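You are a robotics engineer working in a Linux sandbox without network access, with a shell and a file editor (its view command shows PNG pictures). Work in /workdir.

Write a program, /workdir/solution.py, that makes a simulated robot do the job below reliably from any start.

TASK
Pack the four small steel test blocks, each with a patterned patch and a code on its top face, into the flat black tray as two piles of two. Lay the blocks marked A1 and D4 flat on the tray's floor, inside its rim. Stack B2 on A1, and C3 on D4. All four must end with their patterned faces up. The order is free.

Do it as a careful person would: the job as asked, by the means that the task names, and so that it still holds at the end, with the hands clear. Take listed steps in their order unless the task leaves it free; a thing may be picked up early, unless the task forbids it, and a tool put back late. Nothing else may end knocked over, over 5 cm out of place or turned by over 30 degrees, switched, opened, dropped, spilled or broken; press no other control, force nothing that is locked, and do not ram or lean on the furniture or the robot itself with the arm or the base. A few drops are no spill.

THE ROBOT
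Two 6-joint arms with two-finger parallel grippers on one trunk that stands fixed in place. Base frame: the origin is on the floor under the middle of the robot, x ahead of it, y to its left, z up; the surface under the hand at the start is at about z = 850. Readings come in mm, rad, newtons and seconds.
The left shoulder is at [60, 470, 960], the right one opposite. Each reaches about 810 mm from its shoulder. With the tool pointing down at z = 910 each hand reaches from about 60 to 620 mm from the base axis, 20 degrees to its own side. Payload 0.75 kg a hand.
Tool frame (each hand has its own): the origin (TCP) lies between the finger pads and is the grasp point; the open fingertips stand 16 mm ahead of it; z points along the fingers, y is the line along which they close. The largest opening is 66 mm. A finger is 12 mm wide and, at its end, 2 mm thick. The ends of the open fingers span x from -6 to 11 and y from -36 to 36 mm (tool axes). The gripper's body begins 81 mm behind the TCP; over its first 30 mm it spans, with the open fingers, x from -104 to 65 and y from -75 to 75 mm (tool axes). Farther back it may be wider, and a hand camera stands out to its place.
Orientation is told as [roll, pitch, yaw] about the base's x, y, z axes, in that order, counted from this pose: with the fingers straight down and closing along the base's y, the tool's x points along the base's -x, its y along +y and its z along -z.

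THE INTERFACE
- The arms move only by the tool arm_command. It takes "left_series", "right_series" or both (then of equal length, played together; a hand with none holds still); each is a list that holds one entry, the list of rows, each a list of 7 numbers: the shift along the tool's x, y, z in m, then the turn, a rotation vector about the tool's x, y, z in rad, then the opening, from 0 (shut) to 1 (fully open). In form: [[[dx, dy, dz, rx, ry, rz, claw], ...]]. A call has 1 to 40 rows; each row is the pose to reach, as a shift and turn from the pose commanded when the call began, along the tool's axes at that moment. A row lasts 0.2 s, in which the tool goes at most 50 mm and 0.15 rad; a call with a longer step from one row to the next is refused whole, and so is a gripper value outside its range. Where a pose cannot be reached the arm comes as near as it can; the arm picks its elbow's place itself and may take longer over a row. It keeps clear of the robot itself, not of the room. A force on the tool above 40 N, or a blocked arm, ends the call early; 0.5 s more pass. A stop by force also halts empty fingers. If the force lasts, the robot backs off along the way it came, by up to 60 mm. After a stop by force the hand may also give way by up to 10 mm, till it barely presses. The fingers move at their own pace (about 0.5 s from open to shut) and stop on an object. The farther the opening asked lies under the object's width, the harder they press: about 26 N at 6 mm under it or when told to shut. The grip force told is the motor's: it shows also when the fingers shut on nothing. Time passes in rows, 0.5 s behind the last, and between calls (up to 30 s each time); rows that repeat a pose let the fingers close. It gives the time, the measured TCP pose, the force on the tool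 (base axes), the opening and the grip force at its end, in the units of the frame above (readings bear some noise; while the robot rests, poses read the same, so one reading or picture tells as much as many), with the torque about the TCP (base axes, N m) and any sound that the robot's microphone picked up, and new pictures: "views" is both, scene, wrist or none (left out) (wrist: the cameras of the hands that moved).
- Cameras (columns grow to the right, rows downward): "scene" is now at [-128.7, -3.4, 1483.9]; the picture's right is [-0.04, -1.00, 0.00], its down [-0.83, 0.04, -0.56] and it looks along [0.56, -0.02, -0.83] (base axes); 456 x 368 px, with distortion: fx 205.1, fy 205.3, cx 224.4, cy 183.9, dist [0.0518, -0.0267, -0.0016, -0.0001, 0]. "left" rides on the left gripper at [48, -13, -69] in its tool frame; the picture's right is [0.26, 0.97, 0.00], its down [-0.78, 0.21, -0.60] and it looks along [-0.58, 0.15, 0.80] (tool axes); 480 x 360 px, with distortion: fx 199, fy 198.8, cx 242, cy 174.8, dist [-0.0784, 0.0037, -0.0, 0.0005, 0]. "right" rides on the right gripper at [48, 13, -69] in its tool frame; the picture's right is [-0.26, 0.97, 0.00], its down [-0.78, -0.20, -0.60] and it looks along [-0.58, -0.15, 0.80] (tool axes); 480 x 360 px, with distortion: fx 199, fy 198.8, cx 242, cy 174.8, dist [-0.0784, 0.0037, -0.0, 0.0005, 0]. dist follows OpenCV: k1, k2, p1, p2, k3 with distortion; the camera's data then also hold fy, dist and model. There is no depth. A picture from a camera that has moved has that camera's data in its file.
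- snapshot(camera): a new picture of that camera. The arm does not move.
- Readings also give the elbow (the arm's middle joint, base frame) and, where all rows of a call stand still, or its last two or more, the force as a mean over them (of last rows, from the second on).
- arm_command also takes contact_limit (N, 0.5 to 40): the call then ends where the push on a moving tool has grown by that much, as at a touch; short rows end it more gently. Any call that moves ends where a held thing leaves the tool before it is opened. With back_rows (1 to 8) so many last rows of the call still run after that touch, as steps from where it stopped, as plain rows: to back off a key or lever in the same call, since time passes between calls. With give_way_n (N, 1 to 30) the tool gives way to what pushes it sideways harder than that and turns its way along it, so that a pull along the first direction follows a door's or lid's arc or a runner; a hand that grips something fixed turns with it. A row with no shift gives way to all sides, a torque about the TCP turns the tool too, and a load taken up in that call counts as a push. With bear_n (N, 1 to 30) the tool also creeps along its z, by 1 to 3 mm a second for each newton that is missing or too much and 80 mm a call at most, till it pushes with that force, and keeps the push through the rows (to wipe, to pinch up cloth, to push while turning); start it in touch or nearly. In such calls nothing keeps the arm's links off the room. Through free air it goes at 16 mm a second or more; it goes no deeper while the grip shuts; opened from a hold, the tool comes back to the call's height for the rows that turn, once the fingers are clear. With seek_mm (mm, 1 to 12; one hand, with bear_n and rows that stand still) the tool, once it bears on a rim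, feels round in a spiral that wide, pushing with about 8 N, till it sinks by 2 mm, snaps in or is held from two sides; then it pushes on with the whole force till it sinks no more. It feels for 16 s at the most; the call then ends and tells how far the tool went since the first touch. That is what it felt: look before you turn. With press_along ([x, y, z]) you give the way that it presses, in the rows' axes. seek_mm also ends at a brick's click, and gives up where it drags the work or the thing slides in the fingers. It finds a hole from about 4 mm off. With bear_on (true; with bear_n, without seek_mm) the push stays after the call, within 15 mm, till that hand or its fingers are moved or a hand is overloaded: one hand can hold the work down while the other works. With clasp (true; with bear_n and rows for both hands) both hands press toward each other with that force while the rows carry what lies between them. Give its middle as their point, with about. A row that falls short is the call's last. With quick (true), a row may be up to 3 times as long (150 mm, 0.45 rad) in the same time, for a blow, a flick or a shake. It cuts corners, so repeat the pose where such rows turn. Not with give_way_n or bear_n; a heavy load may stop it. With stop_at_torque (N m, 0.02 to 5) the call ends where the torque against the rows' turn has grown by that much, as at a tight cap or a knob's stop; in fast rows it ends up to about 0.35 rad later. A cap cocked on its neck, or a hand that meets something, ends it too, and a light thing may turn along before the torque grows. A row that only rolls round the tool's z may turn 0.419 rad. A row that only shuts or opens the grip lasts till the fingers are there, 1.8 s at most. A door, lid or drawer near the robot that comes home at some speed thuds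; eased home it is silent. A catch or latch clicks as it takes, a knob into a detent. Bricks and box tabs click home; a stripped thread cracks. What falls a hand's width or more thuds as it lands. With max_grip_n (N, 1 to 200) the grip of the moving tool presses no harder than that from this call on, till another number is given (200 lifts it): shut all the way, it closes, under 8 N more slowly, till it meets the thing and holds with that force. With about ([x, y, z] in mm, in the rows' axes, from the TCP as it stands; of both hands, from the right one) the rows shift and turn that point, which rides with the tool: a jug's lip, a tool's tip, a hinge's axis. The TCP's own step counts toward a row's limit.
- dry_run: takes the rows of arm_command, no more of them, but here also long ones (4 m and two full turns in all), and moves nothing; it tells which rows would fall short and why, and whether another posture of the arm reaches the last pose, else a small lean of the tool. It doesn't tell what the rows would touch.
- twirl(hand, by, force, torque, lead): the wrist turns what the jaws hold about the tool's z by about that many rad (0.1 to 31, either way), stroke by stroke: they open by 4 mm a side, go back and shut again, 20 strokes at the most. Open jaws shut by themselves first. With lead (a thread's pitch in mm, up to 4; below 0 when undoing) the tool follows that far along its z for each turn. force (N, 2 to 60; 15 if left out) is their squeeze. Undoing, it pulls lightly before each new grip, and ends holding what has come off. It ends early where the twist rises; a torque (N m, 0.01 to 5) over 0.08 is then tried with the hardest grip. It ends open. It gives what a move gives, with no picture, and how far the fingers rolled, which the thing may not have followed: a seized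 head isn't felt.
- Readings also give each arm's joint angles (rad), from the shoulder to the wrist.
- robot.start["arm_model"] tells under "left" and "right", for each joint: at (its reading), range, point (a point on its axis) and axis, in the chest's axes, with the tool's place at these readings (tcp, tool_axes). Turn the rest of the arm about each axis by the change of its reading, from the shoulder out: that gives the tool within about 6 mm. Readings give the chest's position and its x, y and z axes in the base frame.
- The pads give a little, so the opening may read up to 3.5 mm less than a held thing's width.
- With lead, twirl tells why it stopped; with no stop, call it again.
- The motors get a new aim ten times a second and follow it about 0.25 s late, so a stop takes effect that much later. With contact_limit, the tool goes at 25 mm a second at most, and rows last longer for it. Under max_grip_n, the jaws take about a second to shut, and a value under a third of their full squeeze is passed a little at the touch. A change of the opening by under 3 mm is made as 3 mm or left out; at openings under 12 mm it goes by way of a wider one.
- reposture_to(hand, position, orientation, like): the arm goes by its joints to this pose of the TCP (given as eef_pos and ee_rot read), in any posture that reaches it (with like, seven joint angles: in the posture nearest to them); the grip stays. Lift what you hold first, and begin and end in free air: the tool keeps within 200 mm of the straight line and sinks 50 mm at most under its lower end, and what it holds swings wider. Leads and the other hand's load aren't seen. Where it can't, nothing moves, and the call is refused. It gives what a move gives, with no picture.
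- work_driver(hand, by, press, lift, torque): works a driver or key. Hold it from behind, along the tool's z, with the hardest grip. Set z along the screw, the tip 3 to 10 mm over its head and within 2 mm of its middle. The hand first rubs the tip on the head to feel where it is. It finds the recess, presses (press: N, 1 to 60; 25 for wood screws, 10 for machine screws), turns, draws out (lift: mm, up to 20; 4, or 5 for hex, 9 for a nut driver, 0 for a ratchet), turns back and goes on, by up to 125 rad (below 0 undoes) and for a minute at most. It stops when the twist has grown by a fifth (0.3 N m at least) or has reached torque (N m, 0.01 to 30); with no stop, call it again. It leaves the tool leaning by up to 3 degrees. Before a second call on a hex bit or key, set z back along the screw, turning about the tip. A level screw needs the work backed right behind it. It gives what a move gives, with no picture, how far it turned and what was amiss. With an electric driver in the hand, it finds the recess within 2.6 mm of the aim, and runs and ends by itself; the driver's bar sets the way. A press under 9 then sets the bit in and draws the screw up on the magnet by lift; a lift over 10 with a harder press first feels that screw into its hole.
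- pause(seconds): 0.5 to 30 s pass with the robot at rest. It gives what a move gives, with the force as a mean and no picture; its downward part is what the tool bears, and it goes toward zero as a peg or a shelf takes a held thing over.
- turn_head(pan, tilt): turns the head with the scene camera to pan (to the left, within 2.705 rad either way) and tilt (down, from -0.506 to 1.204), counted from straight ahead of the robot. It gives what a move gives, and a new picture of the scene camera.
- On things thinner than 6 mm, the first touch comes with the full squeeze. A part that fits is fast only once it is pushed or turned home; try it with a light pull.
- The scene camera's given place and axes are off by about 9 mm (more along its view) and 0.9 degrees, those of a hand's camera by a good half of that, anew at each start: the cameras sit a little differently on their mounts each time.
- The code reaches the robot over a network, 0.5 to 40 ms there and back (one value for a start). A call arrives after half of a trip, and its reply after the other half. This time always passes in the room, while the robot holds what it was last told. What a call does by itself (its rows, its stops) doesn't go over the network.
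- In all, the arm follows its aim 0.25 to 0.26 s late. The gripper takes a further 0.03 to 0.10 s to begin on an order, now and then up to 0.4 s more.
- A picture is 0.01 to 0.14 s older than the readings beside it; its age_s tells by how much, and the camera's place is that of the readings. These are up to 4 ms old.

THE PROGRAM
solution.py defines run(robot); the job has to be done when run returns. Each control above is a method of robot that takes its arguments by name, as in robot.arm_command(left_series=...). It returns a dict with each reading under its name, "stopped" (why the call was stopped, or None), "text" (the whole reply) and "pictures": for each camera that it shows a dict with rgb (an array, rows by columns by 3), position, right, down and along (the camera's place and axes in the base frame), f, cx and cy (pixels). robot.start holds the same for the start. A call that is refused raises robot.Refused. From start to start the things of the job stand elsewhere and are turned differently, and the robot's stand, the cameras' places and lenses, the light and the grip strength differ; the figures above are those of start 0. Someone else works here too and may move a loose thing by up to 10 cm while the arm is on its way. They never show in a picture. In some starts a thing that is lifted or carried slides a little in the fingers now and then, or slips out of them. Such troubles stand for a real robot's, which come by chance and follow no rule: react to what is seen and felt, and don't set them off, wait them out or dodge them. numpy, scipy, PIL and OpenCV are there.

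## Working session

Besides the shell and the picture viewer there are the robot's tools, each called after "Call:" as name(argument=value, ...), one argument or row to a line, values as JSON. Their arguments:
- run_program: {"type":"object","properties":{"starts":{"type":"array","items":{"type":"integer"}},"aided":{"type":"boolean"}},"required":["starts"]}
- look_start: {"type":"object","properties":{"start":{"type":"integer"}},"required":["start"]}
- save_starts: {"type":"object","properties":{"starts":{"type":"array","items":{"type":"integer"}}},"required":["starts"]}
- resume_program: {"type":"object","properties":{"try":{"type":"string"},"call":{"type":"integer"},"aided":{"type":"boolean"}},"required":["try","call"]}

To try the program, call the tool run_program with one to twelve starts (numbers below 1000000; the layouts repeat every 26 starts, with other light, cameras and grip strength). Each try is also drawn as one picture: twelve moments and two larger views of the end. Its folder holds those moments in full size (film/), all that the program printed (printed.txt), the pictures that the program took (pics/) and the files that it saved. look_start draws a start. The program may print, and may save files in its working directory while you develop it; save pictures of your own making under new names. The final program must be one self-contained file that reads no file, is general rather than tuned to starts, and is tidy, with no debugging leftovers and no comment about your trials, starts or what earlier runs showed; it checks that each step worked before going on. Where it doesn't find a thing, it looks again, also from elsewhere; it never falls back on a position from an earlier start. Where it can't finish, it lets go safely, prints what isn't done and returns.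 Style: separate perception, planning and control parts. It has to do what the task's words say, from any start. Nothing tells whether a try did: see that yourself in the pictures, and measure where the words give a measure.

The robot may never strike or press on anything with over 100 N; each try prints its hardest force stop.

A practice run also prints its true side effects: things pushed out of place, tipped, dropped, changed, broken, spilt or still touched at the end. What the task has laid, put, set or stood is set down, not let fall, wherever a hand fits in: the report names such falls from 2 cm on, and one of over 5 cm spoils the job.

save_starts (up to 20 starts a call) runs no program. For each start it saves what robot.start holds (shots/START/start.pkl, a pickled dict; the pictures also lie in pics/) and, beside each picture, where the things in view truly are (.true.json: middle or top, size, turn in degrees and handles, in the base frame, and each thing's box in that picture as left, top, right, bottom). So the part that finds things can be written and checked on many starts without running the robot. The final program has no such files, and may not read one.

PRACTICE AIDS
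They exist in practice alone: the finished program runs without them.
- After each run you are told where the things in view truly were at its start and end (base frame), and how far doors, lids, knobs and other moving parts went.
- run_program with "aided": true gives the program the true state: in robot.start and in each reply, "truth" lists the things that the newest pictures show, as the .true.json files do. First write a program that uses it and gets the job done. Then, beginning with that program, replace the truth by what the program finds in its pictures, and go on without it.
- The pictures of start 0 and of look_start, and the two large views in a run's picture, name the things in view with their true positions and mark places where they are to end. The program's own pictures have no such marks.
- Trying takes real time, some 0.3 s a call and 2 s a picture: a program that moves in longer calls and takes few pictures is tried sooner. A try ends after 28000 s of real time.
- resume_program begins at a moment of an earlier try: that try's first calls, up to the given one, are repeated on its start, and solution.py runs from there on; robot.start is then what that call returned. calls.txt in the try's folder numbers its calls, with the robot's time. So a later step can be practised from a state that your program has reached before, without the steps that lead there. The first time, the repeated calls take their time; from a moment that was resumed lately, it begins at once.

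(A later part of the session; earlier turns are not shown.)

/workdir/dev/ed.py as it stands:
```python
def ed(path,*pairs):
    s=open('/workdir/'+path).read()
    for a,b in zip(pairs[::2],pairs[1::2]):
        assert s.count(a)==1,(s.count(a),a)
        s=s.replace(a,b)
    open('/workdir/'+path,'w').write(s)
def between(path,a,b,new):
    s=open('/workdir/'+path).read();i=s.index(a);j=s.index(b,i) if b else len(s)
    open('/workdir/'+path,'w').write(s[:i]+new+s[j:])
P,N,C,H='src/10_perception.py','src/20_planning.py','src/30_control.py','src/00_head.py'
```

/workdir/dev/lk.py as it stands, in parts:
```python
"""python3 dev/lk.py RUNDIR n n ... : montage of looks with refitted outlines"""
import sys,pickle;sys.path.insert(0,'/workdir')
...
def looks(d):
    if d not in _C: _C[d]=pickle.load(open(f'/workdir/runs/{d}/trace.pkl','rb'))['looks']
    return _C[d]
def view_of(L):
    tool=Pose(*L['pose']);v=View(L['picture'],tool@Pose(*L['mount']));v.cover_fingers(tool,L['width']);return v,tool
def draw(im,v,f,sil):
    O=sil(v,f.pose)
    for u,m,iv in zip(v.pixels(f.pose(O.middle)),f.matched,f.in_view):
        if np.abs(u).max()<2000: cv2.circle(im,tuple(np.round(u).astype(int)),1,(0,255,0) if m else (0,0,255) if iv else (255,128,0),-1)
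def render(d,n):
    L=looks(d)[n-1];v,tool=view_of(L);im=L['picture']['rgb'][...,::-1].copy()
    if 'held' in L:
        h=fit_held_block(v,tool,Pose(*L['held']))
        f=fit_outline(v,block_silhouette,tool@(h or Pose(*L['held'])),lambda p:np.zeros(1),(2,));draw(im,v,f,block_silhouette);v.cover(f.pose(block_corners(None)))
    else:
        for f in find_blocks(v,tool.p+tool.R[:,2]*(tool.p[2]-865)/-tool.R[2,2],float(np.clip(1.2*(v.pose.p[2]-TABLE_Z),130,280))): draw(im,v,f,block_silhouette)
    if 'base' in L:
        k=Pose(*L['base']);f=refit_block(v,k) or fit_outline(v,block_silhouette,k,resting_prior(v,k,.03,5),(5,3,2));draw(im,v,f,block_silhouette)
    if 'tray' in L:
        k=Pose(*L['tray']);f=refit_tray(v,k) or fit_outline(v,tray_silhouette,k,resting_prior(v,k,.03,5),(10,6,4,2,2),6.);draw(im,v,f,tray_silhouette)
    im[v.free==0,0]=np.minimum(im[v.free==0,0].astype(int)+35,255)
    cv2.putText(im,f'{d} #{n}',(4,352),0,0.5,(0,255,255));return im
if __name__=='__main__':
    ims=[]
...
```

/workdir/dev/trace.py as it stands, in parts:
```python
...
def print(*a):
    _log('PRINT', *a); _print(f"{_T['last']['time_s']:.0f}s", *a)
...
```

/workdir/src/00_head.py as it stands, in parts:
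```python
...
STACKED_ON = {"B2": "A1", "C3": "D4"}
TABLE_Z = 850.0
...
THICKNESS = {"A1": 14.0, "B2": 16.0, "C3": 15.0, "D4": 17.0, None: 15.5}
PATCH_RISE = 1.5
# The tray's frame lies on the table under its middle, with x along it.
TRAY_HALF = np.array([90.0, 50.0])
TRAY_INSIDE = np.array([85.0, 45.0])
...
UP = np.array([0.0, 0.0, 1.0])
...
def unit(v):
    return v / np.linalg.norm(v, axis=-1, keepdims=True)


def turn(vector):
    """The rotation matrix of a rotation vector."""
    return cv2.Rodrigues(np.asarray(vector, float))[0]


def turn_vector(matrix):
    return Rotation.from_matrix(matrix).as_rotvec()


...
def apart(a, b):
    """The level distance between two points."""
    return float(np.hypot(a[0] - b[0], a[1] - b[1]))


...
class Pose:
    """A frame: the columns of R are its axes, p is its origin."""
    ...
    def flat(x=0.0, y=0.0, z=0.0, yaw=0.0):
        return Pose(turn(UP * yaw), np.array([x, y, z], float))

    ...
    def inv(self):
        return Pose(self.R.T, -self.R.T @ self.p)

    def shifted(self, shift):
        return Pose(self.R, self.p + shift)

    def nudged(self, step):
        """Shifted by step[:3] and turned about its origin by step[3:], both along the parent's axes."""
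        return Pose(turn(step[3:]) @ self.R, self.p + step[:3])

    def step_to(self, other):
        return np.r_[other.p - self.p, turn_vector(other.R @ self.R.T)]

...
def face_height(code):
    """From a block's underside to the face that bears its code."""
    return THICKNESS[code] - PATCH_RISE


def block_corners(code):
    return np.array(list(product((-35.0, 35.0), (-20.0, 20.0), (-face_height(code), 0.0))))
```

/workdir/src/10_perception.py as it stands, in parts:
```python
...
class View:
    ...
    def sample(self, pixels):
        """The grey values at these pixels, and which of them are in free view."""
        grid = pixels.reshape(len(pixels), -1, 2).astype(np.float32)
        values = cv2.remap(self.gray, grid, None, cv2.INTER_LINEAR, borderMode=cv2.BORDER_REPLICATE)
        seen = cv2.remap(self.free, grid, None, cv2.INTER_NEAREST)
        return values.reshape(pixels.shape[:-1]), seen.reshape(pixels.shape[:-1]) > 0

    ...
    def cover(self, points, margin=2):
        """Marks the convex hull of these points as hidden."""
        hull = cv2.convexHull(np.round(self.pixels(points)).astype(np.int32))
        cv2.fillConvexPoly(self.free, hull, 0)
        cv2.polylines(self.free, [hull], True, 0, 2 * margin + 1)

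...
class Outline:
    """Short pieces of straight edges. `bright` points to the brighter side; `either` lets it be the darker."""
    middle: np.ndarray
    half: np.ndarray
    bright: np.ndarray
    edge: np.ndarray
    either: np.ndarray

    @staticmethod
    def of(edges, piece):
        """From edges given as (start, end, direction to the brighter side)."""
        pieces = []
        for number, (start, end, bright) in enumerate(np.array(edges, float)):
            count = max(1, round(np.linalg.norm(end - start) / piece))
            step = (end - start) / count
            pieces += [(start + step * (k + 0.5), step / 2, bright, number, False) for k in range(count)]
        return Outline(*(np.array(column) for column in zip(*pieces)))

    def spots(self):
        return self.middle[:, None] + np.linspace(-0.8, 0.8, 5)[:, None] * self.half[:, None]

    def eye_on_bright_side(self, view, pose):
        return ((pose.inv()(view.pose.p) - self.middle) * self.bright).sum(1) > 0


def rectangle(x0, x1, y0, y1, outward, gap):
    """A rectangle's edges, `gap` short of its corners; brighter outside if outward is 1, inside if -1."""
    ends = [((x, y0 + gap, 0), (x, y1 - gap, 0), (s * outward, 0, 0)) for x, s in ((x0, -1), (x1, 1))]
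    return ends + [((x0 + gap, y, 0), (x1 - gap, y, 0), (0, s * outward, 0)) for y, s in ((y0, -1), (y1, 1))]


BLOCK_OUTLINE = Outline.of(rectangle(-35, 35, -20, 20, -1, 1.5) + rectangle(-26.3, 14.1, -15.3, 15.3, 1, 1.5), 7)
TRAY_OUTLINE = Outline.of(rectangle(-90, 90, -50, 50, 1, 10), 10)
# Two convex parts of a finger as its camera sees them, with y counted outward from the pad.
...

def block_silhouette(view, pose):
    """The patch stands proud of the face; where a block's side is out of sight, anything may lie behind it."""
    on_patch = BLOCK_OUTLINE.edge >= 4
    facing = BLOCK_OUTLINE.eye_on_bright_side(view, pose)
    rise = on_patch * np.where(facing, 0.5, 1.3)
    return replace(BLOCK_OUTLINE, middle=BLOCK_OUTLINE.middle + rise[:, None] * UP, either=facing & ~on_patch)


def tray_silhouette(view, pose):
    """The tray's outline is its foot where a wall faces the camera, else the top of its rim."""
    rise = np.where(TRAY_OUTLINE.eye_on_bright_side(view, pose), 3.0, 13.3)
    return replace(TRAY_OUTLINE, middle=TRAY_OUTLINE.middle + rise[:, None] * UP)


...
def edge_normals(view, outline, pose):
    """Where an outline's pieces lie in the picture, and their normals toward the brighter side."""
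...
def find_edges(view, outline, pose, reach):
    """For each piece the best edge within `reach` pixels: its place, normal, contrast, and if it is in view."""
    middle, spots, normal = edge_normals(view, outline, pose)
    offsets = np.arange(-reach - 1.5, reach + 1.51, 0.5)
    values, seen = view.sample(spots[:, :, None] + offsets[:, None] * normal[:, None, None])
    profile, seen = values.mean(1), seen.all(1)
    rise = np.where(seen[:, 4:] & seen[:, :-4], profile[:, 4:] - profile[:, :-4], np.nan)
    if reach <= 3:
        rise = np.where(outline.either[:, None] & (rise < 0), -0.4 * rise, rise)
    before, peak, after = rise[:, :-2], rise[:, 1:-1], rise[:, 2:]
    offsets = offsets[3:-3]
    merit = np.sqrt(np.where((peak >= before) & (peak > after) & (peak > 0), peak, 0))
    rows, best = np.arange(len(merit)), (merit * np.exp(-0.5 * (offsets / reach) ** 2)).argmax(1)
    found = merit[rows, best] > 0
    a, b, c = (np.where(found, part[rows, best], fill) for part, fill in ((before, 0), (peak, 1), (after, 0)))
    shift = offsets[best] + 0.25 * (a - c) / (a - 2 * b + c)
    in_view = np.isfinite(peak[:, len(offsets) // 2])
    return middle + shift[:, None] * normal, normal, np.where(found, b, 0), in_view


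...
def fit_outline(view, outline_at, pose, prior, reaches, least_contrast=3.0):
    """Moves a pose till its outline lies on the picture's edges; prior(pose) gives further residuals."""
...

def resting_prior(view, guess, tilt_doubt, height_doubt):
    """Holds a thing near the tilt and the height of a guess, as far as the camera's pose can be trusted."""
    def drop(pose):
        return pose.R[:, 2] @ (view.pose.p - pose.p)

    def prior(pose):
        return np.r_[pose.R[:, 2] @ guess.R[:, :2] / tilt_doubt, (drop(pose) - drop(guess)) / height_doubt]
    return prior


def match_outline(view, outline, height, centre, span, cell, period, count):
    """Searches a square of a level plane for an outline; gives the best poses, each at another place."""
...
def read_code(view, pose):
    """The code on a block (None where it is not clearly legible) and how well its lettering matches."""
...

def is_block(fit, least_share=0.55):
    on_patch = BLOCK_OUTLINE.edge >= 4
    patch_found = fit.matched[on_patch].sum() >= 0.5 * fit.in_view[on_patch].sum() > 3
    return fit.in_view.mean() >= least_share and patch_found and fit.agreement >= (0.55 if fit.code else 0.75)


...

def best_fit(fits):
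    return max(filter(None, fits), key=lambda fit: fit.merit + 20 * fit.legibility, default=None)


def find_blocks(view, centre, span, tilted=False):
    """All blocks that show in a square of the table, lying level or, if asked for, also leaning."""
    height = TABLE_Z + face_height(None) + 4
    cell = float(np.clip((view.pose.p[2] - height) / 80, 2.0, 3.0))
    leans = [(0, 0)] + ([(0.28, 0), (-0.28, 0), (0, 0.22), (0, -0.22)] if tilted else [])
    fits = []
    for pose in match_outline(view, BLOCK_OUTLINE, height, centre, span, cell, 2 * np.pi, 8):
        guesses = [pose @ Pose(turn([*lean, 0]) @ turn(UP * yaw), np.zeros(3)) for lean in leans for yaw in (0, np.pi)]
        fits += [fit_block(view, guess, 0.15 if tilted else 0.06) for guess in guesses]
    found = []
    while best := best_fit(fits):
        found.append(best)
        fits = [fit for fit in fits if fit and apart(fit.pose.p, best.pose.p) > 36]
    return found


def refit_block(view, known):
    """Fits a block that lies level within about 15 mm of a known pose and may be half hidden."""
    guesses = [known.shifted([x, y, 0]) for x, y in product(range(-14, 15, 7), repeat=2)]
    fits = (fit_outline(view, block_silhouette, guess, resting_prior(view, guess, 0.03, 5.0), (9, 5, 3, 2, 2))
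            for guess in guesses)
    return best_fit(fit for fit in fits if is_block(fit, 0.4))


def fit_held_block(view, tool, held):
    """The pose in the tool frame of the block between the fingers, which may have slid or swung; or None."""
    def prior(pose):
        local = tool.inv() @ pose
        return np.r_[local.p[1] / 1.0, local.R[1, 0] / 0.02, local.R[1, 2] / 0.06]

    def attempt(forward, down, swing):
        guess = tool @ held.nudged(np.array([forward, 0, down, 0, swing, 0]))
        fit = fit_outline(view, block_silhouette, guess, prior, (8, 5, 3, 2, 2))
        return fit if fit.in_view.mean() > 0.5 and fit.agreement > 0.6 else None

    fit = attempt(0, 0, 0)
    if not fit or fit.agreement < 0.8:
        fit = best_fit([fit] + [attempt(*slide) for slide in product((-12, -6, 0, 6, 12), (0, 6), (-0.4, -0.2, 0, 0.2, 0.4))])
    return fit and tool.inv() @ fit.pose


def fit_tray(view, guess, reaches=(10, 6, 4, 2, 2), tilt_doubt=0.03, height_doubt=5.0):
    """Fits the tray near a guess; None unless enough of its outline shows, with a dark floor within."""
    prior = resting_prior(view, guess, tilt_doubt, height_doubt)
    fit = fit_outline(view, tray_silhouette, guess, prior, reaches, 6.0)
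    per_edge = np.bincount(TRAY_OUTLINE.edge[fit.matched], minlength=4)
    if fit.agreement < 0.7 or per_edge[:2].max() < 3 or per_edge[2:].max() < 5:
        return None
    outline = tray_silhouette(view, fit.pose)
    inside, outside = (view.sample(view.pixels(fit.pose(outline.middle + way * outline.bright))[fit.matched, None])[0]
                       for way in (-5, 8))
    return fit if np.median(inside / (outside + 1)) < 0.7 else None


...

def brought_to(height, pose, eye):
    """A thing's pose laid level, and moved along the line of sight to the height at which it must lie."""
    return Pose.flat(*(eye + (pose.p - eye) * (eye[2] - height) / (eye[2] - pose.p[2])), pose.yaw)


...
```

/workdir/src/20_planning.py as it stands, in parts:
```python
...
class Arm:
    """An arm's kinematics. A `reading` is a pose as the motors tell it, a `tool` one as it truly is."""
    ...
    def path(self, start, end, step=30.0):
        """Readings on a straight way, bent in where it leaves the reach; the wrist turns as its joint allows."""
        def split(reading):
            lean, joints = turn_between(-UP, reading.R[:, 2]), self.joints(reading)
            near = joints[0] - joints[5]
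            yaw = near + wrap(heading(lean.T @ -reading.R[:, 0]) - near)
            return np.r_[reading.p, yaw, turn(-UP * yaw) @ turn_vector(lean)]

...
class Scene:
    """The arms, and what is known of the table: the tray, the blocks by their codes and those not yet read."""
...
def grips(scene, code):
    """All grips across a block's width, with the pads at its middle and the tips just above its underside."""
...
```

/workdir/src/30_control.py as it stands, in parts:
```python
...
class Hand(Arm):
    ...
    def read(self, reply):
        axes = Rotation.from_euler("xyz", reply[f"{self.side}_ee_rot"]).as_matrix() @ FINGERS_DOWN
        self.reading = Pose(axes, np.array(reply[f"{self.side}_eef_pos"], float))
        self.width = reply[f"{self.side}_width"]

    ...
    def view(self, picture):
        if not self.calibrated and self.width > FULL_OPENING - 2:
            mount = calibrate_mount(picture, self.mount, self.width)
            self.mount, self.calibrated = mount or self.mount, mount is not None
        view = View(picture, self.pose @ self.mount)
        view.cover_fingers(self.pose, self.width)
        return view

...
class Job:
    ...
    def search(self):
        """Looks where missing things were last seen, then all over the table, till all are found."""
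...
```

```bash
cd /workdir; cp -r src src_v1; PYTHONPATH=dev python3 - <<'E'
from ed import *
ed(P,'''    """Short pieces of straight edges. `bright` points to the brighter side; `either` lets it be the darker."""
    middle: np.ndarray
    half: np.ndarray
    bright: np.ndarray
    edge: np.ndarray
    either: np.ndarray
''','''    """Short pieces of straight edges. `bright` points to the brighter side; `either` lets it be the darker."""
    middle: np.ndarray
    half: np.ndarray
    bright: np.ndarray
    edge: np.ndarray
    either: np.ndarray
    shown: np.ndarray
''','bright, number, False) for k','bright, number, False, True) for k',
'''BLOCK_OUTLINE = Outline.of(rectangle(-35, 35, -20, 20, -1, 1.5) + rectangle(-26.3, 14.1, -15.3, 15.3, 1, 1.5), 7)
''','''FACE_EDGES = rectangle(-35, 35, -20, 20, -1, 1.5) + rectangle(-26.3, 14.1, -15.3, 15.3, 1, 1.5)
FACE_OUTLINE = Outline.of(FACE_EDGES, 7)
ON_PATCH = FACE_OUTLINE.edge >= 4
''')
between(P,'def block_silhouette','def tray_silhouette','''def face_silhouette(view, pose):
    """The patch stands proud of the face; where a block's side is out of sight, anything may lie behind it."""
    facing = FACE_OUTLINE.eye_on_bright_side(view, pose)
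    rise = ON_PATCH * np.where(facing, 0.5, 1.3)
    return replace(FACE_OUTLINE, middle=FACE_OUTLINE.middle + rise[:, None] * UP, either=facing & ~ON_PATCH)


def block_silhouette(code):
    """Like face_silhouette, followed by the feet and the upright edges of those sides that the camera sees."""
    depth = face_height(code)
    feet = [(start - depth * UP, end - depth * UP, -np.array(bright)) for start, end, bright in FACE_EDGES[:4]]
    uprights = [((x, y, -1.5), (x, y, 1.5 - depth), (x / 70, y / 40, 0)) for x, y in product((-35, 35), (-20, 20))]
    whole, count = Outline.of(FACE_EDGES + feet + uprights, 7), len(ON_PATCH)

    def silhouette(view, pose):
        face, eye = face_silhouette(view, pose), pose.inv()(view.pose.p)
        seen_sides = ((eye - whole.middle) * np.sign(whole.bright) > 12).sum(1)
        return replace(whole, middle=np.r_[face.middle, whole.middle[count:]], shown=(whole.edge < 8) | (seen_sides == 1),
                       either=np.r_[face.either, whole.edge[count:] > 0])
    return silhouette


''')
ed(P,"profile, seen = values.mean(1), seen.all(1)","profile, seen = values.mean(1), seen.all(1) & outline.shown[:, None]")
ed(P,'''def resting_prior(''','''def scan_outline(view, outline, guess, shifts, turns, count):
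    """Tries all these shifts and turns of a guess; gives the poses in which its outline meets most edges."""
    normal = 2.0 * edge_normals(view, outline, guess)[2][:, None]
    spots, scores = outline.spots()[:, ::2] @ guess.R.T, []
    for vector in turns:
        pixels = view.pixels(guess.p + shifts[:, None, None] + spots @ turn(vector).T)
        (bright, seen), (dark, also_seen) = view.sample(pixels + normal), view.sample(pixels - normal)
        step = np.log((bright.mean(2) + 15) / (dark.mean(2) + 15))
        evidence = step / (np.abs(step) + 0.1)
        evidence = np.where(outline.either, np.abs(evidence) - 0.25, evidence)
        scores.append((evidence * ((seen & also_seen).all(2) & outline.shown)).sum(1))
    scores, poses = np.array(scores), []
    for _ in range(count):
        row, column = np.unravel_index(scores.argmax(), scores.shape)
        poses.append(guess.nudged(np.r_[shifts[column], turns[row]]))
        scores[:, np.linalg.norm(shifts - shifts[column], axis=1) < 3.5] = -np.inf
    return poses


def grid(*steps):
    """All sums of multiples of some vectors, each given with how many times it is taken either way."""
    return np.array([sum(parts) for parts in product(*([vector * k for k in range(-n, n + 1)] for vector, n in steps))])


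def resting_prior(''')
between(P,'def is_block(','def best_fit(','''def as_block(view, fit, least_share):
    """The fit with its code read, or None unless enough of a block's face shows and matches."""
    face = replace(fit, in_view=fit.in_view[:len(ON_PATCH)], matched=fit.matched[:len(ON_PATCH)])
    patch_found = face.matched[ON_PATCH].sum() >= 0.5 * face.in_view[ON_PATCH].sum() > 3
    if face.in_view.mean() < least_share or not patch_found or face.agreement < 0.55:
        return None
    face.code, face.legibility = read_code(view, fit.pose)
    return face if face.code or max(face.agreement, fit.agreement) >= 0.75 else None


''')
between(P,'def find_blocks(','def fit_tray(','''def find_blocks(view, centre, span, tilted=False):
    """All blocks that show in a square of the table, lying level or, if asked for, also leaning."""
    height = TABLE_Z + face_height(None) + 4
    cell = float(np.clip((view.pose.p[2] - height) / 80, 2.0, 3.0))
    leans = [(0, 0)] + ([(0.28, 0), (-0.28, 0), (0, 0.22), (0, -0.22)] if tilted else [])
    ways = [Pose.flat(), Pose.flat(yaw=np.pi), Pose.flat(x=2 * PATCH_MIDDLE, yaw=np.pi)]
    fits = []
    for pose, way, lean in product(match_outline(view, FACE_OUTLINE, height, centre, span, cell, 2 * np.pi, 8), ways, leans):
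        guess = pose @ way @ Pose(turn([*lean, 0]), np.zeros(3))
        prior = resting_prior(view, guess, 0.15 if tilted else 0.06, 15.0)
        fits.append(as_block(view, fit_outline(view, face_silhouette, guess, prior, (5, 3, 2, 2)), 0.55))
    return fits


def refit_block(view, code, known):
    """Fits a block that lies within about 15 mm of a known pose and may be half hidden."""
    silhouette, sight = block_silhouette(code), unit(known.p - view.pose.p)
    shifts = grid((1.5 * known.R[:, 0], 10), (1.5 * known.R[:, 1], 10), (4 * sight / sight[2], 1))
    guesses = scan_outline(view, silhouette(view, known), known, shifts, grid((0.045 * UP, 2)), 4)
    fits = (fit_outline(view, silhouette, guess, resting_prior(view, guess, 0.04, 6.0), (5, 3, 2, 2)) for guess in guesses)
    return best_fit(fit for fit in (as_block(view, fit, 0.4) for fit in fits) if fit and fit.code in (code, None))


def fit_held_block(view, code, tool, held):
    """The pose in the tool frame of the block between the fingers, which may have slid or swung; or None."""
    expected, (forward, across, down) = tool @ held, tool.R.T

    def silhouette(view, pose):
        outline = block_silhouette(code)(view, pose)
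        return replace(outline, either=np.ones_like(outline.either))

    def attempt(guess):
        def prior(pose):
            local, step = tool.inv() @ pose, guess.step_to(pose)
            return np.r_[local.p[1] / 1.0, local.R[1, 0] / 0.02, local.R[1, 2] / 0.05, step[:3] / 2.0, step[3:] / 0.04]
        return fit_outline(view, silhouette, guess, prior, (3, 3, 2, 2))

    guesses = scan_outline(view, silhouette(view, expected), expected.shifted(4 * down),
                           grid((1.2 * forward, 10), (1.2 * down, 10)), grid((0.04 * across, 7)), 4)
    fit = best_fit(map(attempt, [expected] + guesses))
    return tool.inv() @ fit.pose if fit.agreement > 0.6 else None


''')
ed(H,"PATCH_RISE = 1.5\n","PATCH_RISE = 1.5\nPATCH_MIDDLE = -6.1\n")
E
cat > dev/t18.py <<'E'
"""held-block fits on all recorded looks"""
import sys,time;sys.path.insert(0,'dev')
exec(open('dev/lk.py').read().split("def render")[0])
import re
def codes(d):
    out={};c=None
    for l in open(f'runs/{d}/trace.txt'):
        m=re.search(r'(TAKE|SLIDE) (\w\w)',l)
        if m: c=m[2]
        m=re.search(r' look (\d+)',l)
        if m: out[int(m[1])]=c
    return out
def nominal(code,held):
    lean=round(np.degrees(held.tilt)/5)*5
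    gs=[g for g in grips(Scene([Arm('left')]),code)]
    return min(gs,key=lambda g:np.linalg.norm(turn_vector(g.held.R@held.R.T))).held
if __name__=='__main__':
  ims=[]
  for d in sys.argv[1:]:
    cs=codes(d);last=None;n=0
    for L in looks(d):
        if 'held' not in L: last=None;continue
        if last is None: last=nominal(cs[L['n']],Pose(*L['held']))
        if d=='008_start18' and L['n']>62: continue
        v,tool=view_of(L);c=cs[L['n']];t=time.time()
        h=fit_held_block(v,c,tool,last);t=time.time()-t
        sil=lambda v,p:(lambda o:replace(o,either=np.ones_like(o.either)))(block_silhouette(c)(v,p))
        f=fit_outline(v,sil,tool@(h or last),lambda p:(tool@(h or last)).step_to(p)*[9,9,9,900,900,900],(2,))
        s=h and last.step_to(h)
        print(d,L['n'],c,f'lean {np.degrees(last.tilt):.0f}',h and (s[:3],np.degrees(s[3:])),f'agr {f.agreement:.2f} n {f.in_view.sum()} {t:.1f}s')
        im=L['picture']['rgb'][...,::-1].copy();draw(im,v,f,sil);cv2.putText(im,f"{d[4:]} #{L['n']}",(124,250),0,0.5,(0,255,255));ims.append(im[20:260,120:400])
  while len(ims)%6: ims.append(ims[0]*0)
  for k in range(0,len(ims),30):
    cv2.imwrite(f'view/h{k//30}.png',np.vstack([np.hstack(ims[i:i+6]) for i in range(k,min(k+30,len(ims)),6)]))
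E
python3 dev/t18.py 007_start3 008_start0 008_start4 008_start9 008_start18 | sed -E 's/array//g; s/ +/ /g'
```

```text
007_start3 7 D4 lean 0 (([-2.1, -0.2, -1. ]), ([0.4, 0.8, 0.4])) agr 0.97 n 36 0.6s
007_start3 8 D4 lean 0 (([-2.2, -0.2, -1. ]), ([1.3, 0.8, 0.4])) agr 0.92 n 36 0.4s
007_start3 9 D4 lean 0 (([-2.1, -0.2, -1. ]), ([0.5, 0.8, 0.4])) agr 1.00 n 36 0.4s
007_start3 13 A1 lean 5 (([-0.8, -0.2, -1.1]), ([0.4, 0.3, 0.1])) agr 0.93 n 44 0.4s
007_start3 17 C3 lean 5 (([-0.1, -0.2, -1.3]), ([-0.5, 0.6, -0.1])) agr 0.89 n 46 0.4s
007_start3 21 B2 lean 20 (([-1.6, -0.1, -0.5]), ([ 0.3, -0.3, 0.3])) agr 0.91 n 44 0.4s
008_start0 8 D4 lean 0 (([-0.4, 0.1, -0.4]), ([ 1.7, 0.7, -0.2])) agr 0.97 n 34 0.6s
008_start0 12 A1 lean 25 (([ 1.4, -0.2, -1.5]), ([-0.5, 0.8, -0.2])) agr 0.85 n 40 0.5s
008_start0 16 C3 lean 10 (([ 2.1, -0.2, -1.8]), ([-0.5, 1.1, -0.2])) agr 0.95 n 43 0.4s
008_start0 23 B2 lean 15 (([ 0.1, -0.1, -0.9]), ([ 0.6, 1. , -0.1])) agr 0.90 n 42 0.5s
008_start0 28 C3 lean 0 (([ 0.2, -0.2, -3.3]), ([-0.3, 0.7, -0. ])) agr 0.97 n 34 0.5s
008_start4 10 D4 lean 0 (([ 0.1, -0.2, 3.1]), ([-1.1, -0.4, 0.2])) agr 0.92 n 36 0.5s
008_start4 14 A1 lean 0 (([ 0.6, -0.1, -0.1]), ([-0.3, -1.1, 0.3])) agr 0.83 n 35 0.4s
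008_start4 18 A1 lean 15 (([ 1.1, -0.1, -0.8]), ([-0.1, 0.9, 0.1])) agr 0.77 n 43 0.4s
008_start4 19 A1 lean 15 (([ 3.4, -0.2, 6.6]), ([-0.1, -1.2, 0. ])) agr 0.87 n 47 0.4s
008_start4 26 A1 lean 5 (([-0.4, -0.1, -0.8]), ([-0.9, 1.1, 0.6])) agr 0.77 n 43 0.4s
008_start4 41 A1 lean 10 (([ 0.2, -0.1, -0.9]), ([-0.2, 1.2, 0.1])) agr 0.84 n 43 0.4s
008_start4 45 A1 lean 10 (([-0.4, -0. , -0.6]), ([-1. , 1.1, -0.1])) agr 0.72 n 43 0.4s
008_start4 53 A1 lean 10 (([-0.3, -0.1, 1.5]), ([-0.3, 0.6, 0.3])) agr 0.72 n 43 0.4s
008_start4 54 A1 lean 10 (([-0.4, -0.1, 1.5]), ([-0.4, 0.8, 0.3])) agr 0.79 n 43 0.4s
008_start4 63 A1 lean 10 (([ 0.5, -0.2, -0.9]), ([-0.3, 1.4, -0.1])) agr 0.81 n 43 0.4s
008_start4 64 A1 lean 10 (([ 0.3, -0.1, -0.5]), ([-0.4, 0.9, -0.3])) agr 0.70 n 43 0.4s
008_start9 7 D4 lean 0 (([-0.6, -0.2, -1.4]), ([-0.3, 0.8, 0. ])) agr 0.89 n 45 0.6s
008_start9 11 A1 lean 15 (([ 0.8, -0.4, -1.5]), ([0.1, 0.8, 0.3])) agr 0.86 n 42 0.5s
008_start9 15 B2 lean 35 (([-0.5, 0.1, 0.5]), ([-0. , -1.4, -0.3])) agr 0.68 n 41 0.4s
008_start9 16 B2 lean 35 (([ 0.8, 0.3, -0.9]), ([ 1. , -2.5, 0.2])) agr 0.78 n 41 0.4s
008_start9 17 B2 lean 35 (([ 0.8, 0.3, -0.9]), ([ 0.9, -2.6, 0.2])) agr 0.78 n 41 0.4s
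008_start9 21 B2 lean 15 (([-0.8, -0.4, -0.8]), ([0.1, 0.2, 0.5])) agr 0.91 n 43 0.4s
008_start9 32 B2 lean 10 (([ 1.5, -0.4, 1.4]), ([-0. , 0. , -0.1])) agr 0.82 n 45 0.4s
008_start9 36 C3 lean 40 (([ 1.2, -0.2, -1.9]), ([0.3, 1.1, 0.5])) agr 0.64 n 36 0.4s
008_start9 37 C3 lean 40 (([ 5.4, -0.1, -5.5]), ([-1.4, 5.8, 0.5])) agr 0.71 n 35 0.4s
008_start9 38 C3 lean 40 (([-0.1, -0.2, 0.2]), ([1.1, 0.7, 0.4])) agr 0.92 n 37 0.4s
008_start9 39 C3 lean 40 (([-0.1, -0.2, 0.2]), ([1.1, 0.6, 0.4])) agr 0.92 n 37 0.4s
008_start9 40 C3 lean 40 (([-0.4, 0.5, 0.9]), ([-0. , 0.4, -0. ])) agr 0.63 n 38 0.4s
008_start9 63 C3 lean 0 (([-1. , -0.4, -0.6]), ([ 0.3, -0.8, -0.1])) agr 0.94 n 36 0.5s
008_start18 8 A1 lean 10 (([-0.1, 0.2, -1.1]), ([-0.2, 0.6, 0.2])) agr 0.86 n 43 0.5s
008_start18 12 D4 lean 30 (([ 0.6, 0. , -1.1]), ([ 0.4, -0.1, 0.4])) agr 0.71 n 42 0.4s
008_start18 13 D4 lean 30 (([ 0.6, 0. , -2.6]), ([0.3, 7.6, 0.3])) agr 0.68 n 40 0.4s
008_start18 14 D4 lean 30 (([-0.8, 0.2, -0.5]), ([1.1, 6.8, 0.7])) agr 0.80 n 41 0.5s
008_start18 15 D4 lean 30 (([-0.6, 0.1, -0.6]), ([0.8, 7. , 0.8])) agr 0.68 n 40 0.4s
008_start18 16 D4 lean 30 (([-0.5, 0.1, -0.7]), ([0.7, 7.1, 0.7])) agr 0.65 n 40 0.4s
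008_start18 17 D4 lean 30 (([-0.7, 0.1, -0.7]), ([1.1, 7. , 0.6])) agr 0.82 n 40 0.4s
008_start18 25 D4 lean 30 (([-0.6, 0. , -0.4]), ([ 0.3, -0. , 0.6])) agr 0.74 n 42 0.4s
008_start18 29 B2 lean 15 (([ 1.9, 0.1, -1.8]), ([ 0.4, 1. , -0. ])) agr 0.88 n 43 0.4s
008_start18 51 C3 lean 35 (([ 0.9, 0. , -2. ]), ([0.8, 0.8, 0.1])) agr 0.85 n 39 0.4s
008_start18 52 C3 lean 35 (([-0.4, 0.2, 0.4]), ([2. , 0.1, 0.3])) agr 0.83 n 41 0.4s
008_start18 53 C3 lean 35 (([ 1.3, 0.1, -1.9]), ([0.7, 0.9, 0.1])) agr 0.87 n 39 0.4s
008_start18 57 C3 lean 0 (([-1.9, -0.1, -1.5]), ([-0.4, 0.7, 0.1])) agr 0.93 n 44 0.4s
008_start18 61 C3 lean 0 (([-0.5, -0.1, -1.5]), ([-0.7, 1.4, -0. ])) agr 0.91 n 45 0.4s
```

View /workdir/view/h1.png

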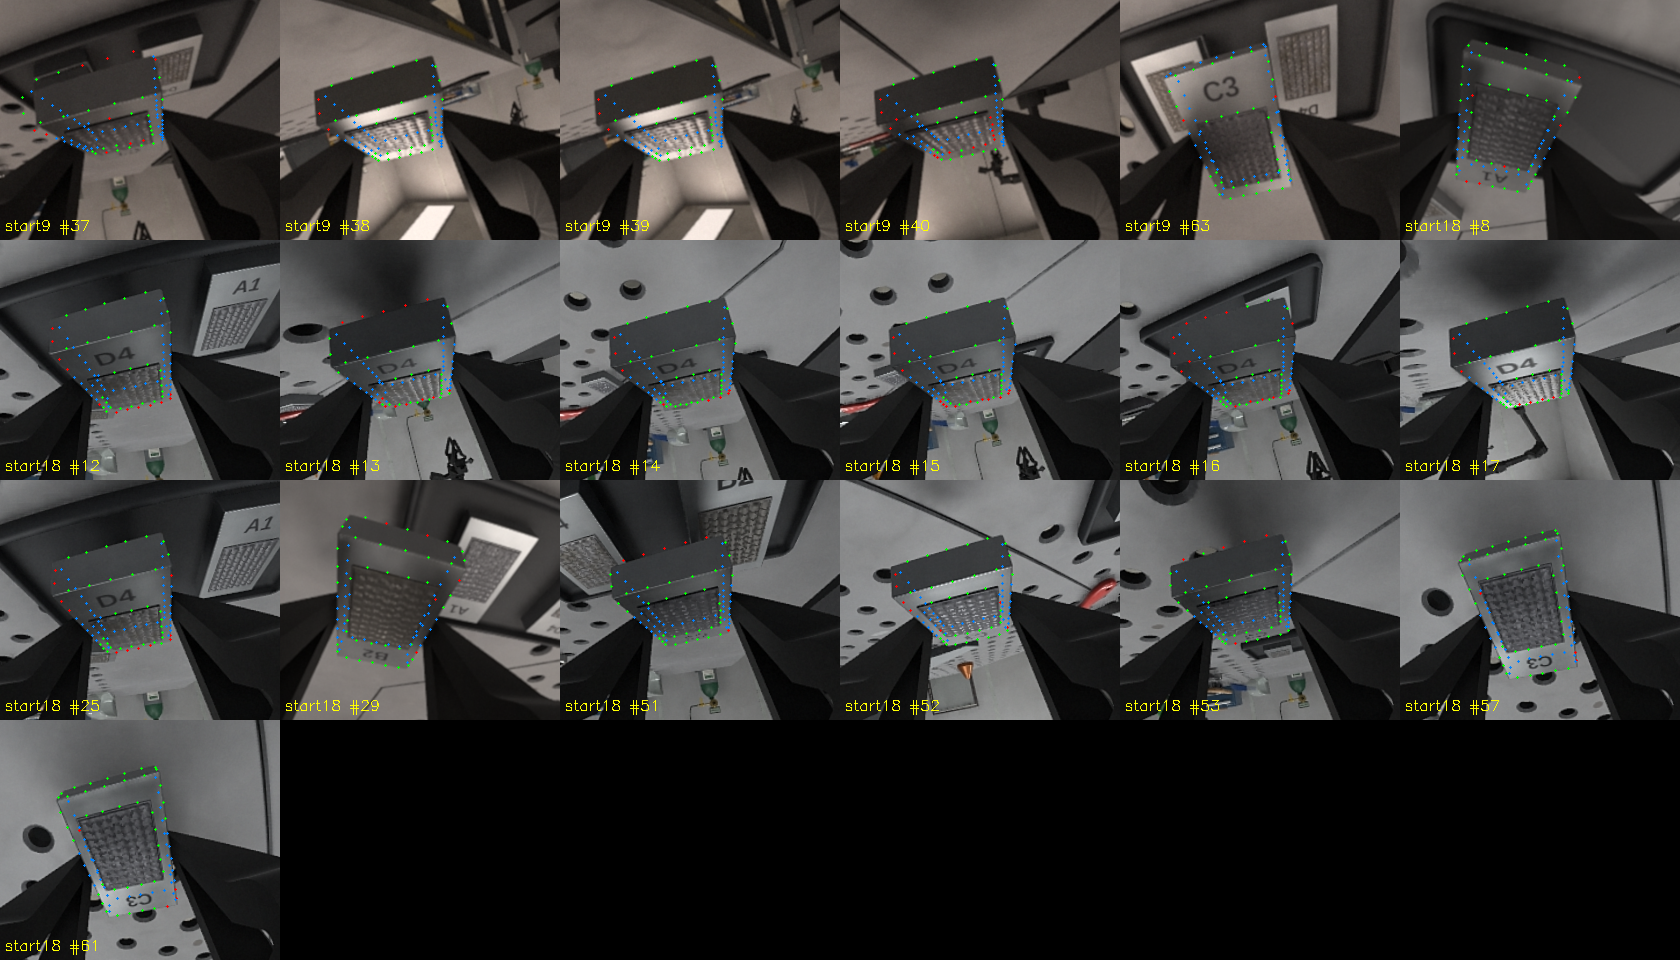

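```bash
cd /workdir; PYTHONPATH=dev python3 - <<'E'
from ed import *
ed(P,'''    fit = best_fit(map(attempt, [expected] + guesses))
''','''    fit = max(map(attempt, [expected] + guesses),
              key=lambda fit: fit.merit - 0.7 * np.linalg.norm(fit.pose(block_corners(code)) - corners, axis=1).max())
''','''    expected, (forward, across, down) = tool @ held, tool.R.T
''','''    expected, (forward, across, down) = tool @ held, tool.R.T
    corners = expected(block_corners(code))
''')
ed(P,'''        fits.append(as_block(view, fit_outline(view, face_silhouette, guess, prior, (5, 3, 2, 2)), 0.55))
    return fits
''','''        fits.append(as_block(view, fit_outline(view, face_silhouette, guess, prior, (5, 3, 2, 2)), 0.55))
    return distinct(fits)
''','''def find_blocks(''','''def distinct(fits):
    """The best fit at each place."""
    found = []
    while best := best_fit(fits):
        found.append(best)
        fits = [fit for fit in fits if fit and apart(fit.pose.p, best.pose.p) > 36]
    return found


def find_blocks(''')
between(P,'def fit_tray(','def brought_to(','''def runs_on(view, fit):
    """Whether dark walls go on beyond an edge of the tray's outline, which is then the edge of something in it."""
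    wall, beyond = TRAY_HALF - 2.5, np.arange(8.0, 25.0, 4.0)
    rim = np.median(view.sample(view.pixels(fit.pose(tray_silhouette(view, fit.pose).middle - 3 * TRAY_OUTLINE.bright))
                                [fit.matched, None])[0])
    for way, end in product(np.eye(2), (1, -1)):
        points = [[[*(end * way * (wall + far) + side * (1 - way) * wall), 8.0] for far in beyond] for side in (1, -1)]
        values, seen = view.sample(view.pixels(fit.pose(points)))
        shown = seen.sum(1) >= 3
        if shown.any() and (values[shown][seen[shown]] < 1.25 * rim + 12).all():
            return True
    return False


def fit_tray(view, guess, reaches, tilt_doubt=0.03, height_doubt=5.0):
    """Fits the tray near a guess; None unless enough of its outline shows, with a dark floor within."""
    prior = resting_prior(view, guess, tilt_doubt, height_doubt)
    fit = fit_outline(view, tray_silhouette, guess, prior, reaches, 6.0)
    per_edge = np.bincount(TRAY_OUTLINE.edge[fit.matched], minlength=4)
    if fit.agreement < 0.7 or per_edge[:2].max() < 3 or per_edge[2:].max() < 5 or runs_on(view, fit):
        return None
    outline = tray_silhouette(view, fit.pose)
    inside, outside = (view.sample(view.pixels(fit.pose(outline.middle + way * outline.bright))[fit.matched, None])[0]
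                       for way in (-4, 8))
    return fit if np.median(inside / (outside + 1)) < 0.7 else None


def refit_tray(view, known):
    """Fits the tray within about 20 mm of a known pose."""
    shifts = grid((2 * known.R[:, 0], 10), (2 * known.R[:, 1], 10), (6 * UP, 1))
    guesses = scan_outline(view, tray_silhouette(view, known), known, shifts, grid((0.03 * UP, 3)), 3)
    fits = (fit_tray(view, guess, (8, 5, 3, 2, 2)) for guess in [known] + guesses)
    return best_fit(fit for fit in fits if fit and apart(fit.pose.p, known.p) < 30)


def find_tray(view, centre, span):
    guesses = match_outline(view, TRAY_OUTLINE, TABLE_Z + 10, centre, span, 4.0, np.pi, 4)
    fits = (fit_tray(view, Pose.flat(*pose.p[:2], TABLE_Z, pose.yaw), (12, 8, 5, 3, 2, 2), 0.05, 10.0) for pose in guesses)
    return best_fit(fit for fit in fits if fit and fit.in_view.mean() > 0.4)


''')
E
cat > dev/t19.py <<'E'
"""block and tray refits from the truth on all recorded looks"""
import sys,time;sys.path.insert(0,'dev')
exec(open('dev/t18.py').read().split("if __name__")[0])
def true_pose(k,x):
    if k=='tray': return Pose.flat(*x['centre'][:2],TABLE_Z,np.radians(x['yaw']))
    return Pose.flat(*x['centre'][:2],x['centre'][2]+THICKNESS[k]/2-PATCH_RISE,np.radians(x['yaw'])+np.pi)
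def st(t,f):
    if not f: return '---'
    s=t.step_to(f.pose);return f"{s[:3]} {np.degrees(s[3:])} v{f.in_view.mean():.2f} a{f.agreement:.2f} {f.code or ''}"
if __name__=='__main__':
  for d in sys.argv[2:]:
    cs=codes(d)
    for L in looks(d):
        if d=='008_start18' and L['n']>62: continue
        v,tool=view_of(L);c=cs[L['n']]
        if 'held' in L:
            h=nominal(c,Pose(*L['held']));v.cover((tool@h)(block_corners(c)))
        if sys.argv[1]=='tray':
            if 'tray' not in L['truth']: continue
            t=true_pose('tray',L['truth']['tray'])
            share=v.sample(v.pixels(t(TRAY_OUTLINE.middle))[:,None])[1].mean()
            if share<0.2 or np.linalg.norm(t.p-v.pose.p)>300: continue
            print(d[4:],L['n'],'H' if 'held' in L else '',f'{share:.2f} d{np.linalg.norm(t.p-v.pose.p):.0f}',st(t,refit_tray(v,t)))
        else:
            for k in ([STACKED_ON.get(c)] if 'base' in L else [] if 'held' in L else [c]):
                if k not in L['truth']: continue
                t=true_pose(k,L['truth'][k])
                share=v.sample(v.pixels(t(FACE_OUTLINE.middle))[:,None])[1].mean()
                if share<0.3 or np.linalg.norm(t.p-v.pose.p)>260: continue
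                print(d[4:],L['n'],k,'H' if 'held' in L else '',f'{share:.2f} d{np.linalg.norm(t.p-v.pose.p):.0f}',st(t,refit_block(v,k,t)))
E
R="007_start3 008_start0 008_start4 008_start9 008_start18"
(python3 dev/t19.py tray $R > /tmp/tray.txt &  python3 dev/t19.py block $R > /tmp/block.txt; wait); sed -E 's/ +/ /g; s/\[ /[/g; s/ \]/]/g' /tmp/block.txt | awk '/---/ || !/a(0.9|1.0)/'; wc -l /tmp/block.txt /tmp/tray.txt
```

```text
start4 29 B2 1.00 d114 [-0.5 -0.6 1.7] [0.5 0.2 -0.5] v1.00 a0.85 
start4 35 B2 1.00 d115 [-0.5 -0.8 1.1] [0.5 0.4 -0.3] v1.00 a0.85 
start4 47 B2 1.00 d173 [1.2 -1.9 -0.] [-1.5 -1.2 -0.1] v1.00 a0.88 B2
start4 48 B2 1.00 d116 [-0.4 -0.8 0.9] [0.5 0.6 -0.4] v1.00 a0.83 
start4 57 B2 1.00 d117 [-0.5 -0.9 1.] [0.3 0.5 -0.3] v1.00 a0.81 
start4 66 B2 1.00 d176 [0.4 -1.7 -0.2] [-1.2 -0.7 -0.1] v1.00 a0.88 
start4 71 B2 1.00 d117 [-0.6 -0.6 1.] [0.4 0.3 -0.4] v1.00 a0.81 
start4 75 B2 1.00 d118 [-0.5 -0.3 1.6] [0.6 0.4 -0.4] v1.00 a0.83 
start4 79 B2 1.00 d174 [1.1 -1.6 -0.5] [-1.2 -1.1 -0.] v1.00 a0.88 
start4 80 B2 1.00 d116 [-0.6 -0.5 1.] [0.5 0.5 -0.3] v1.00 a0.88 
start4 84 B2 1.00 d116 [-0.5 -0.7 1.1] [0.6 0.2 -0.4] v1.00 a0.85 
start4 88 B2 1.00 d117 [-0.8 -0.5 1.1] [0.6 0.5 -0.5] v1.00 a0.81 
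start4 92 B2 1.00 d117 [-0.4 -0.8 1.] [0.6 0.4 -0.2] v1.00 a0.85 
start4 95 B2 1.00 d175 [0.4 -1.5 0.1] [-1.1 -0.9 -0.2] v1.00 a0.88 
start4 96 B2 1.00 d118 [-0.5 -0.6 1.] [0.5 0.6 -0.4] v1.00 a0.81 
start4 100 B2 1.00 d117 [-0.3 -0.8 0.8] [0.5 0.1 -0.4] v1.00 a0.79 
start4 104 B2 1.00 d116 [-0.5 -0.9 0.9] [0.7 0.4 -0.4] v1.00 a0.85 
start4 109 B2 1.00 d117 [-0.5 -0.8 0.8] [0.5 0.5 -0.3] v1.00 a0.85 
start4 114 B2 1.00 d117 [-0.3 -0.5 1.] [0.5 0.4 -0.4] v1.00 a0.79 
start4 118 B2 1.00 d173 [1. -1.9 -0.6] [-1.3 -0.9 -0.2] v1.00 a0.88 
start4 119 B2 1.00 d115 [-0.5 -0.9 1.3] [0.6 0.5 -0.2] v1.00 a0.88 
start4 122 B2 1.00 d174 [1.6 -2.1 -0.5] [-1.5 -1.2 0.] v1.00 a0.88 
start4 123 B2 1.00 d116 [-0.5 -0.9 1.1] [0.5 0.4 -0.3] v1.00 a0.85 
start4 128 B2 1.00 d116 [-0.7 -0.4 1.3] [0.7 0.6 -0.6] v1.00 a0.81 
start4 131 B2 1.00 d172 [1.1 -1.8 0.] [-1.3 -0.9 -0.1] v1.00 a0.88 B2
start4 132 B2 1.00 d115 [-0.3 -0.8 1.] [0.6 0.3 -0.3] v1.00 a0.79 
start9 41 C3 1.00 d200 ---
start9 59 C3 0.92 d172 [-2.3 -2.1 1.5] [-1.1 0.1 -1.3] v0.94 a0.71 C3
start9 62 C3 1.00 d117 [0.8 -0.2 1.5] [-0.5 -0.6 -1.4] v1.00 a0.85 C3
start18 11 D4 1.00 d122 [5.6 3.5 1.9] [0.3 -0.6 -4.] v1.00 a0.85 D4
start18 18 D4 1.00 d202 ---
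start18 36 C3 1.00 d255 [1.1 -2.6 -0.6] [-1.3 0.4 -1.2] v1.00 a0.77 
start18 40 C3 1.00 d186 [10.9 -3.3 12.8] [1.3 -0.9 -2.5] v1.00 a0.88 
start18 49 C3 1.00 d178 [10.9 1. 11.3] [2.1 -1.8 -3.] v1.00 a0.79 
  224 /tmp/block.txt
  221 /tmp/tray.txt
  445 total
```

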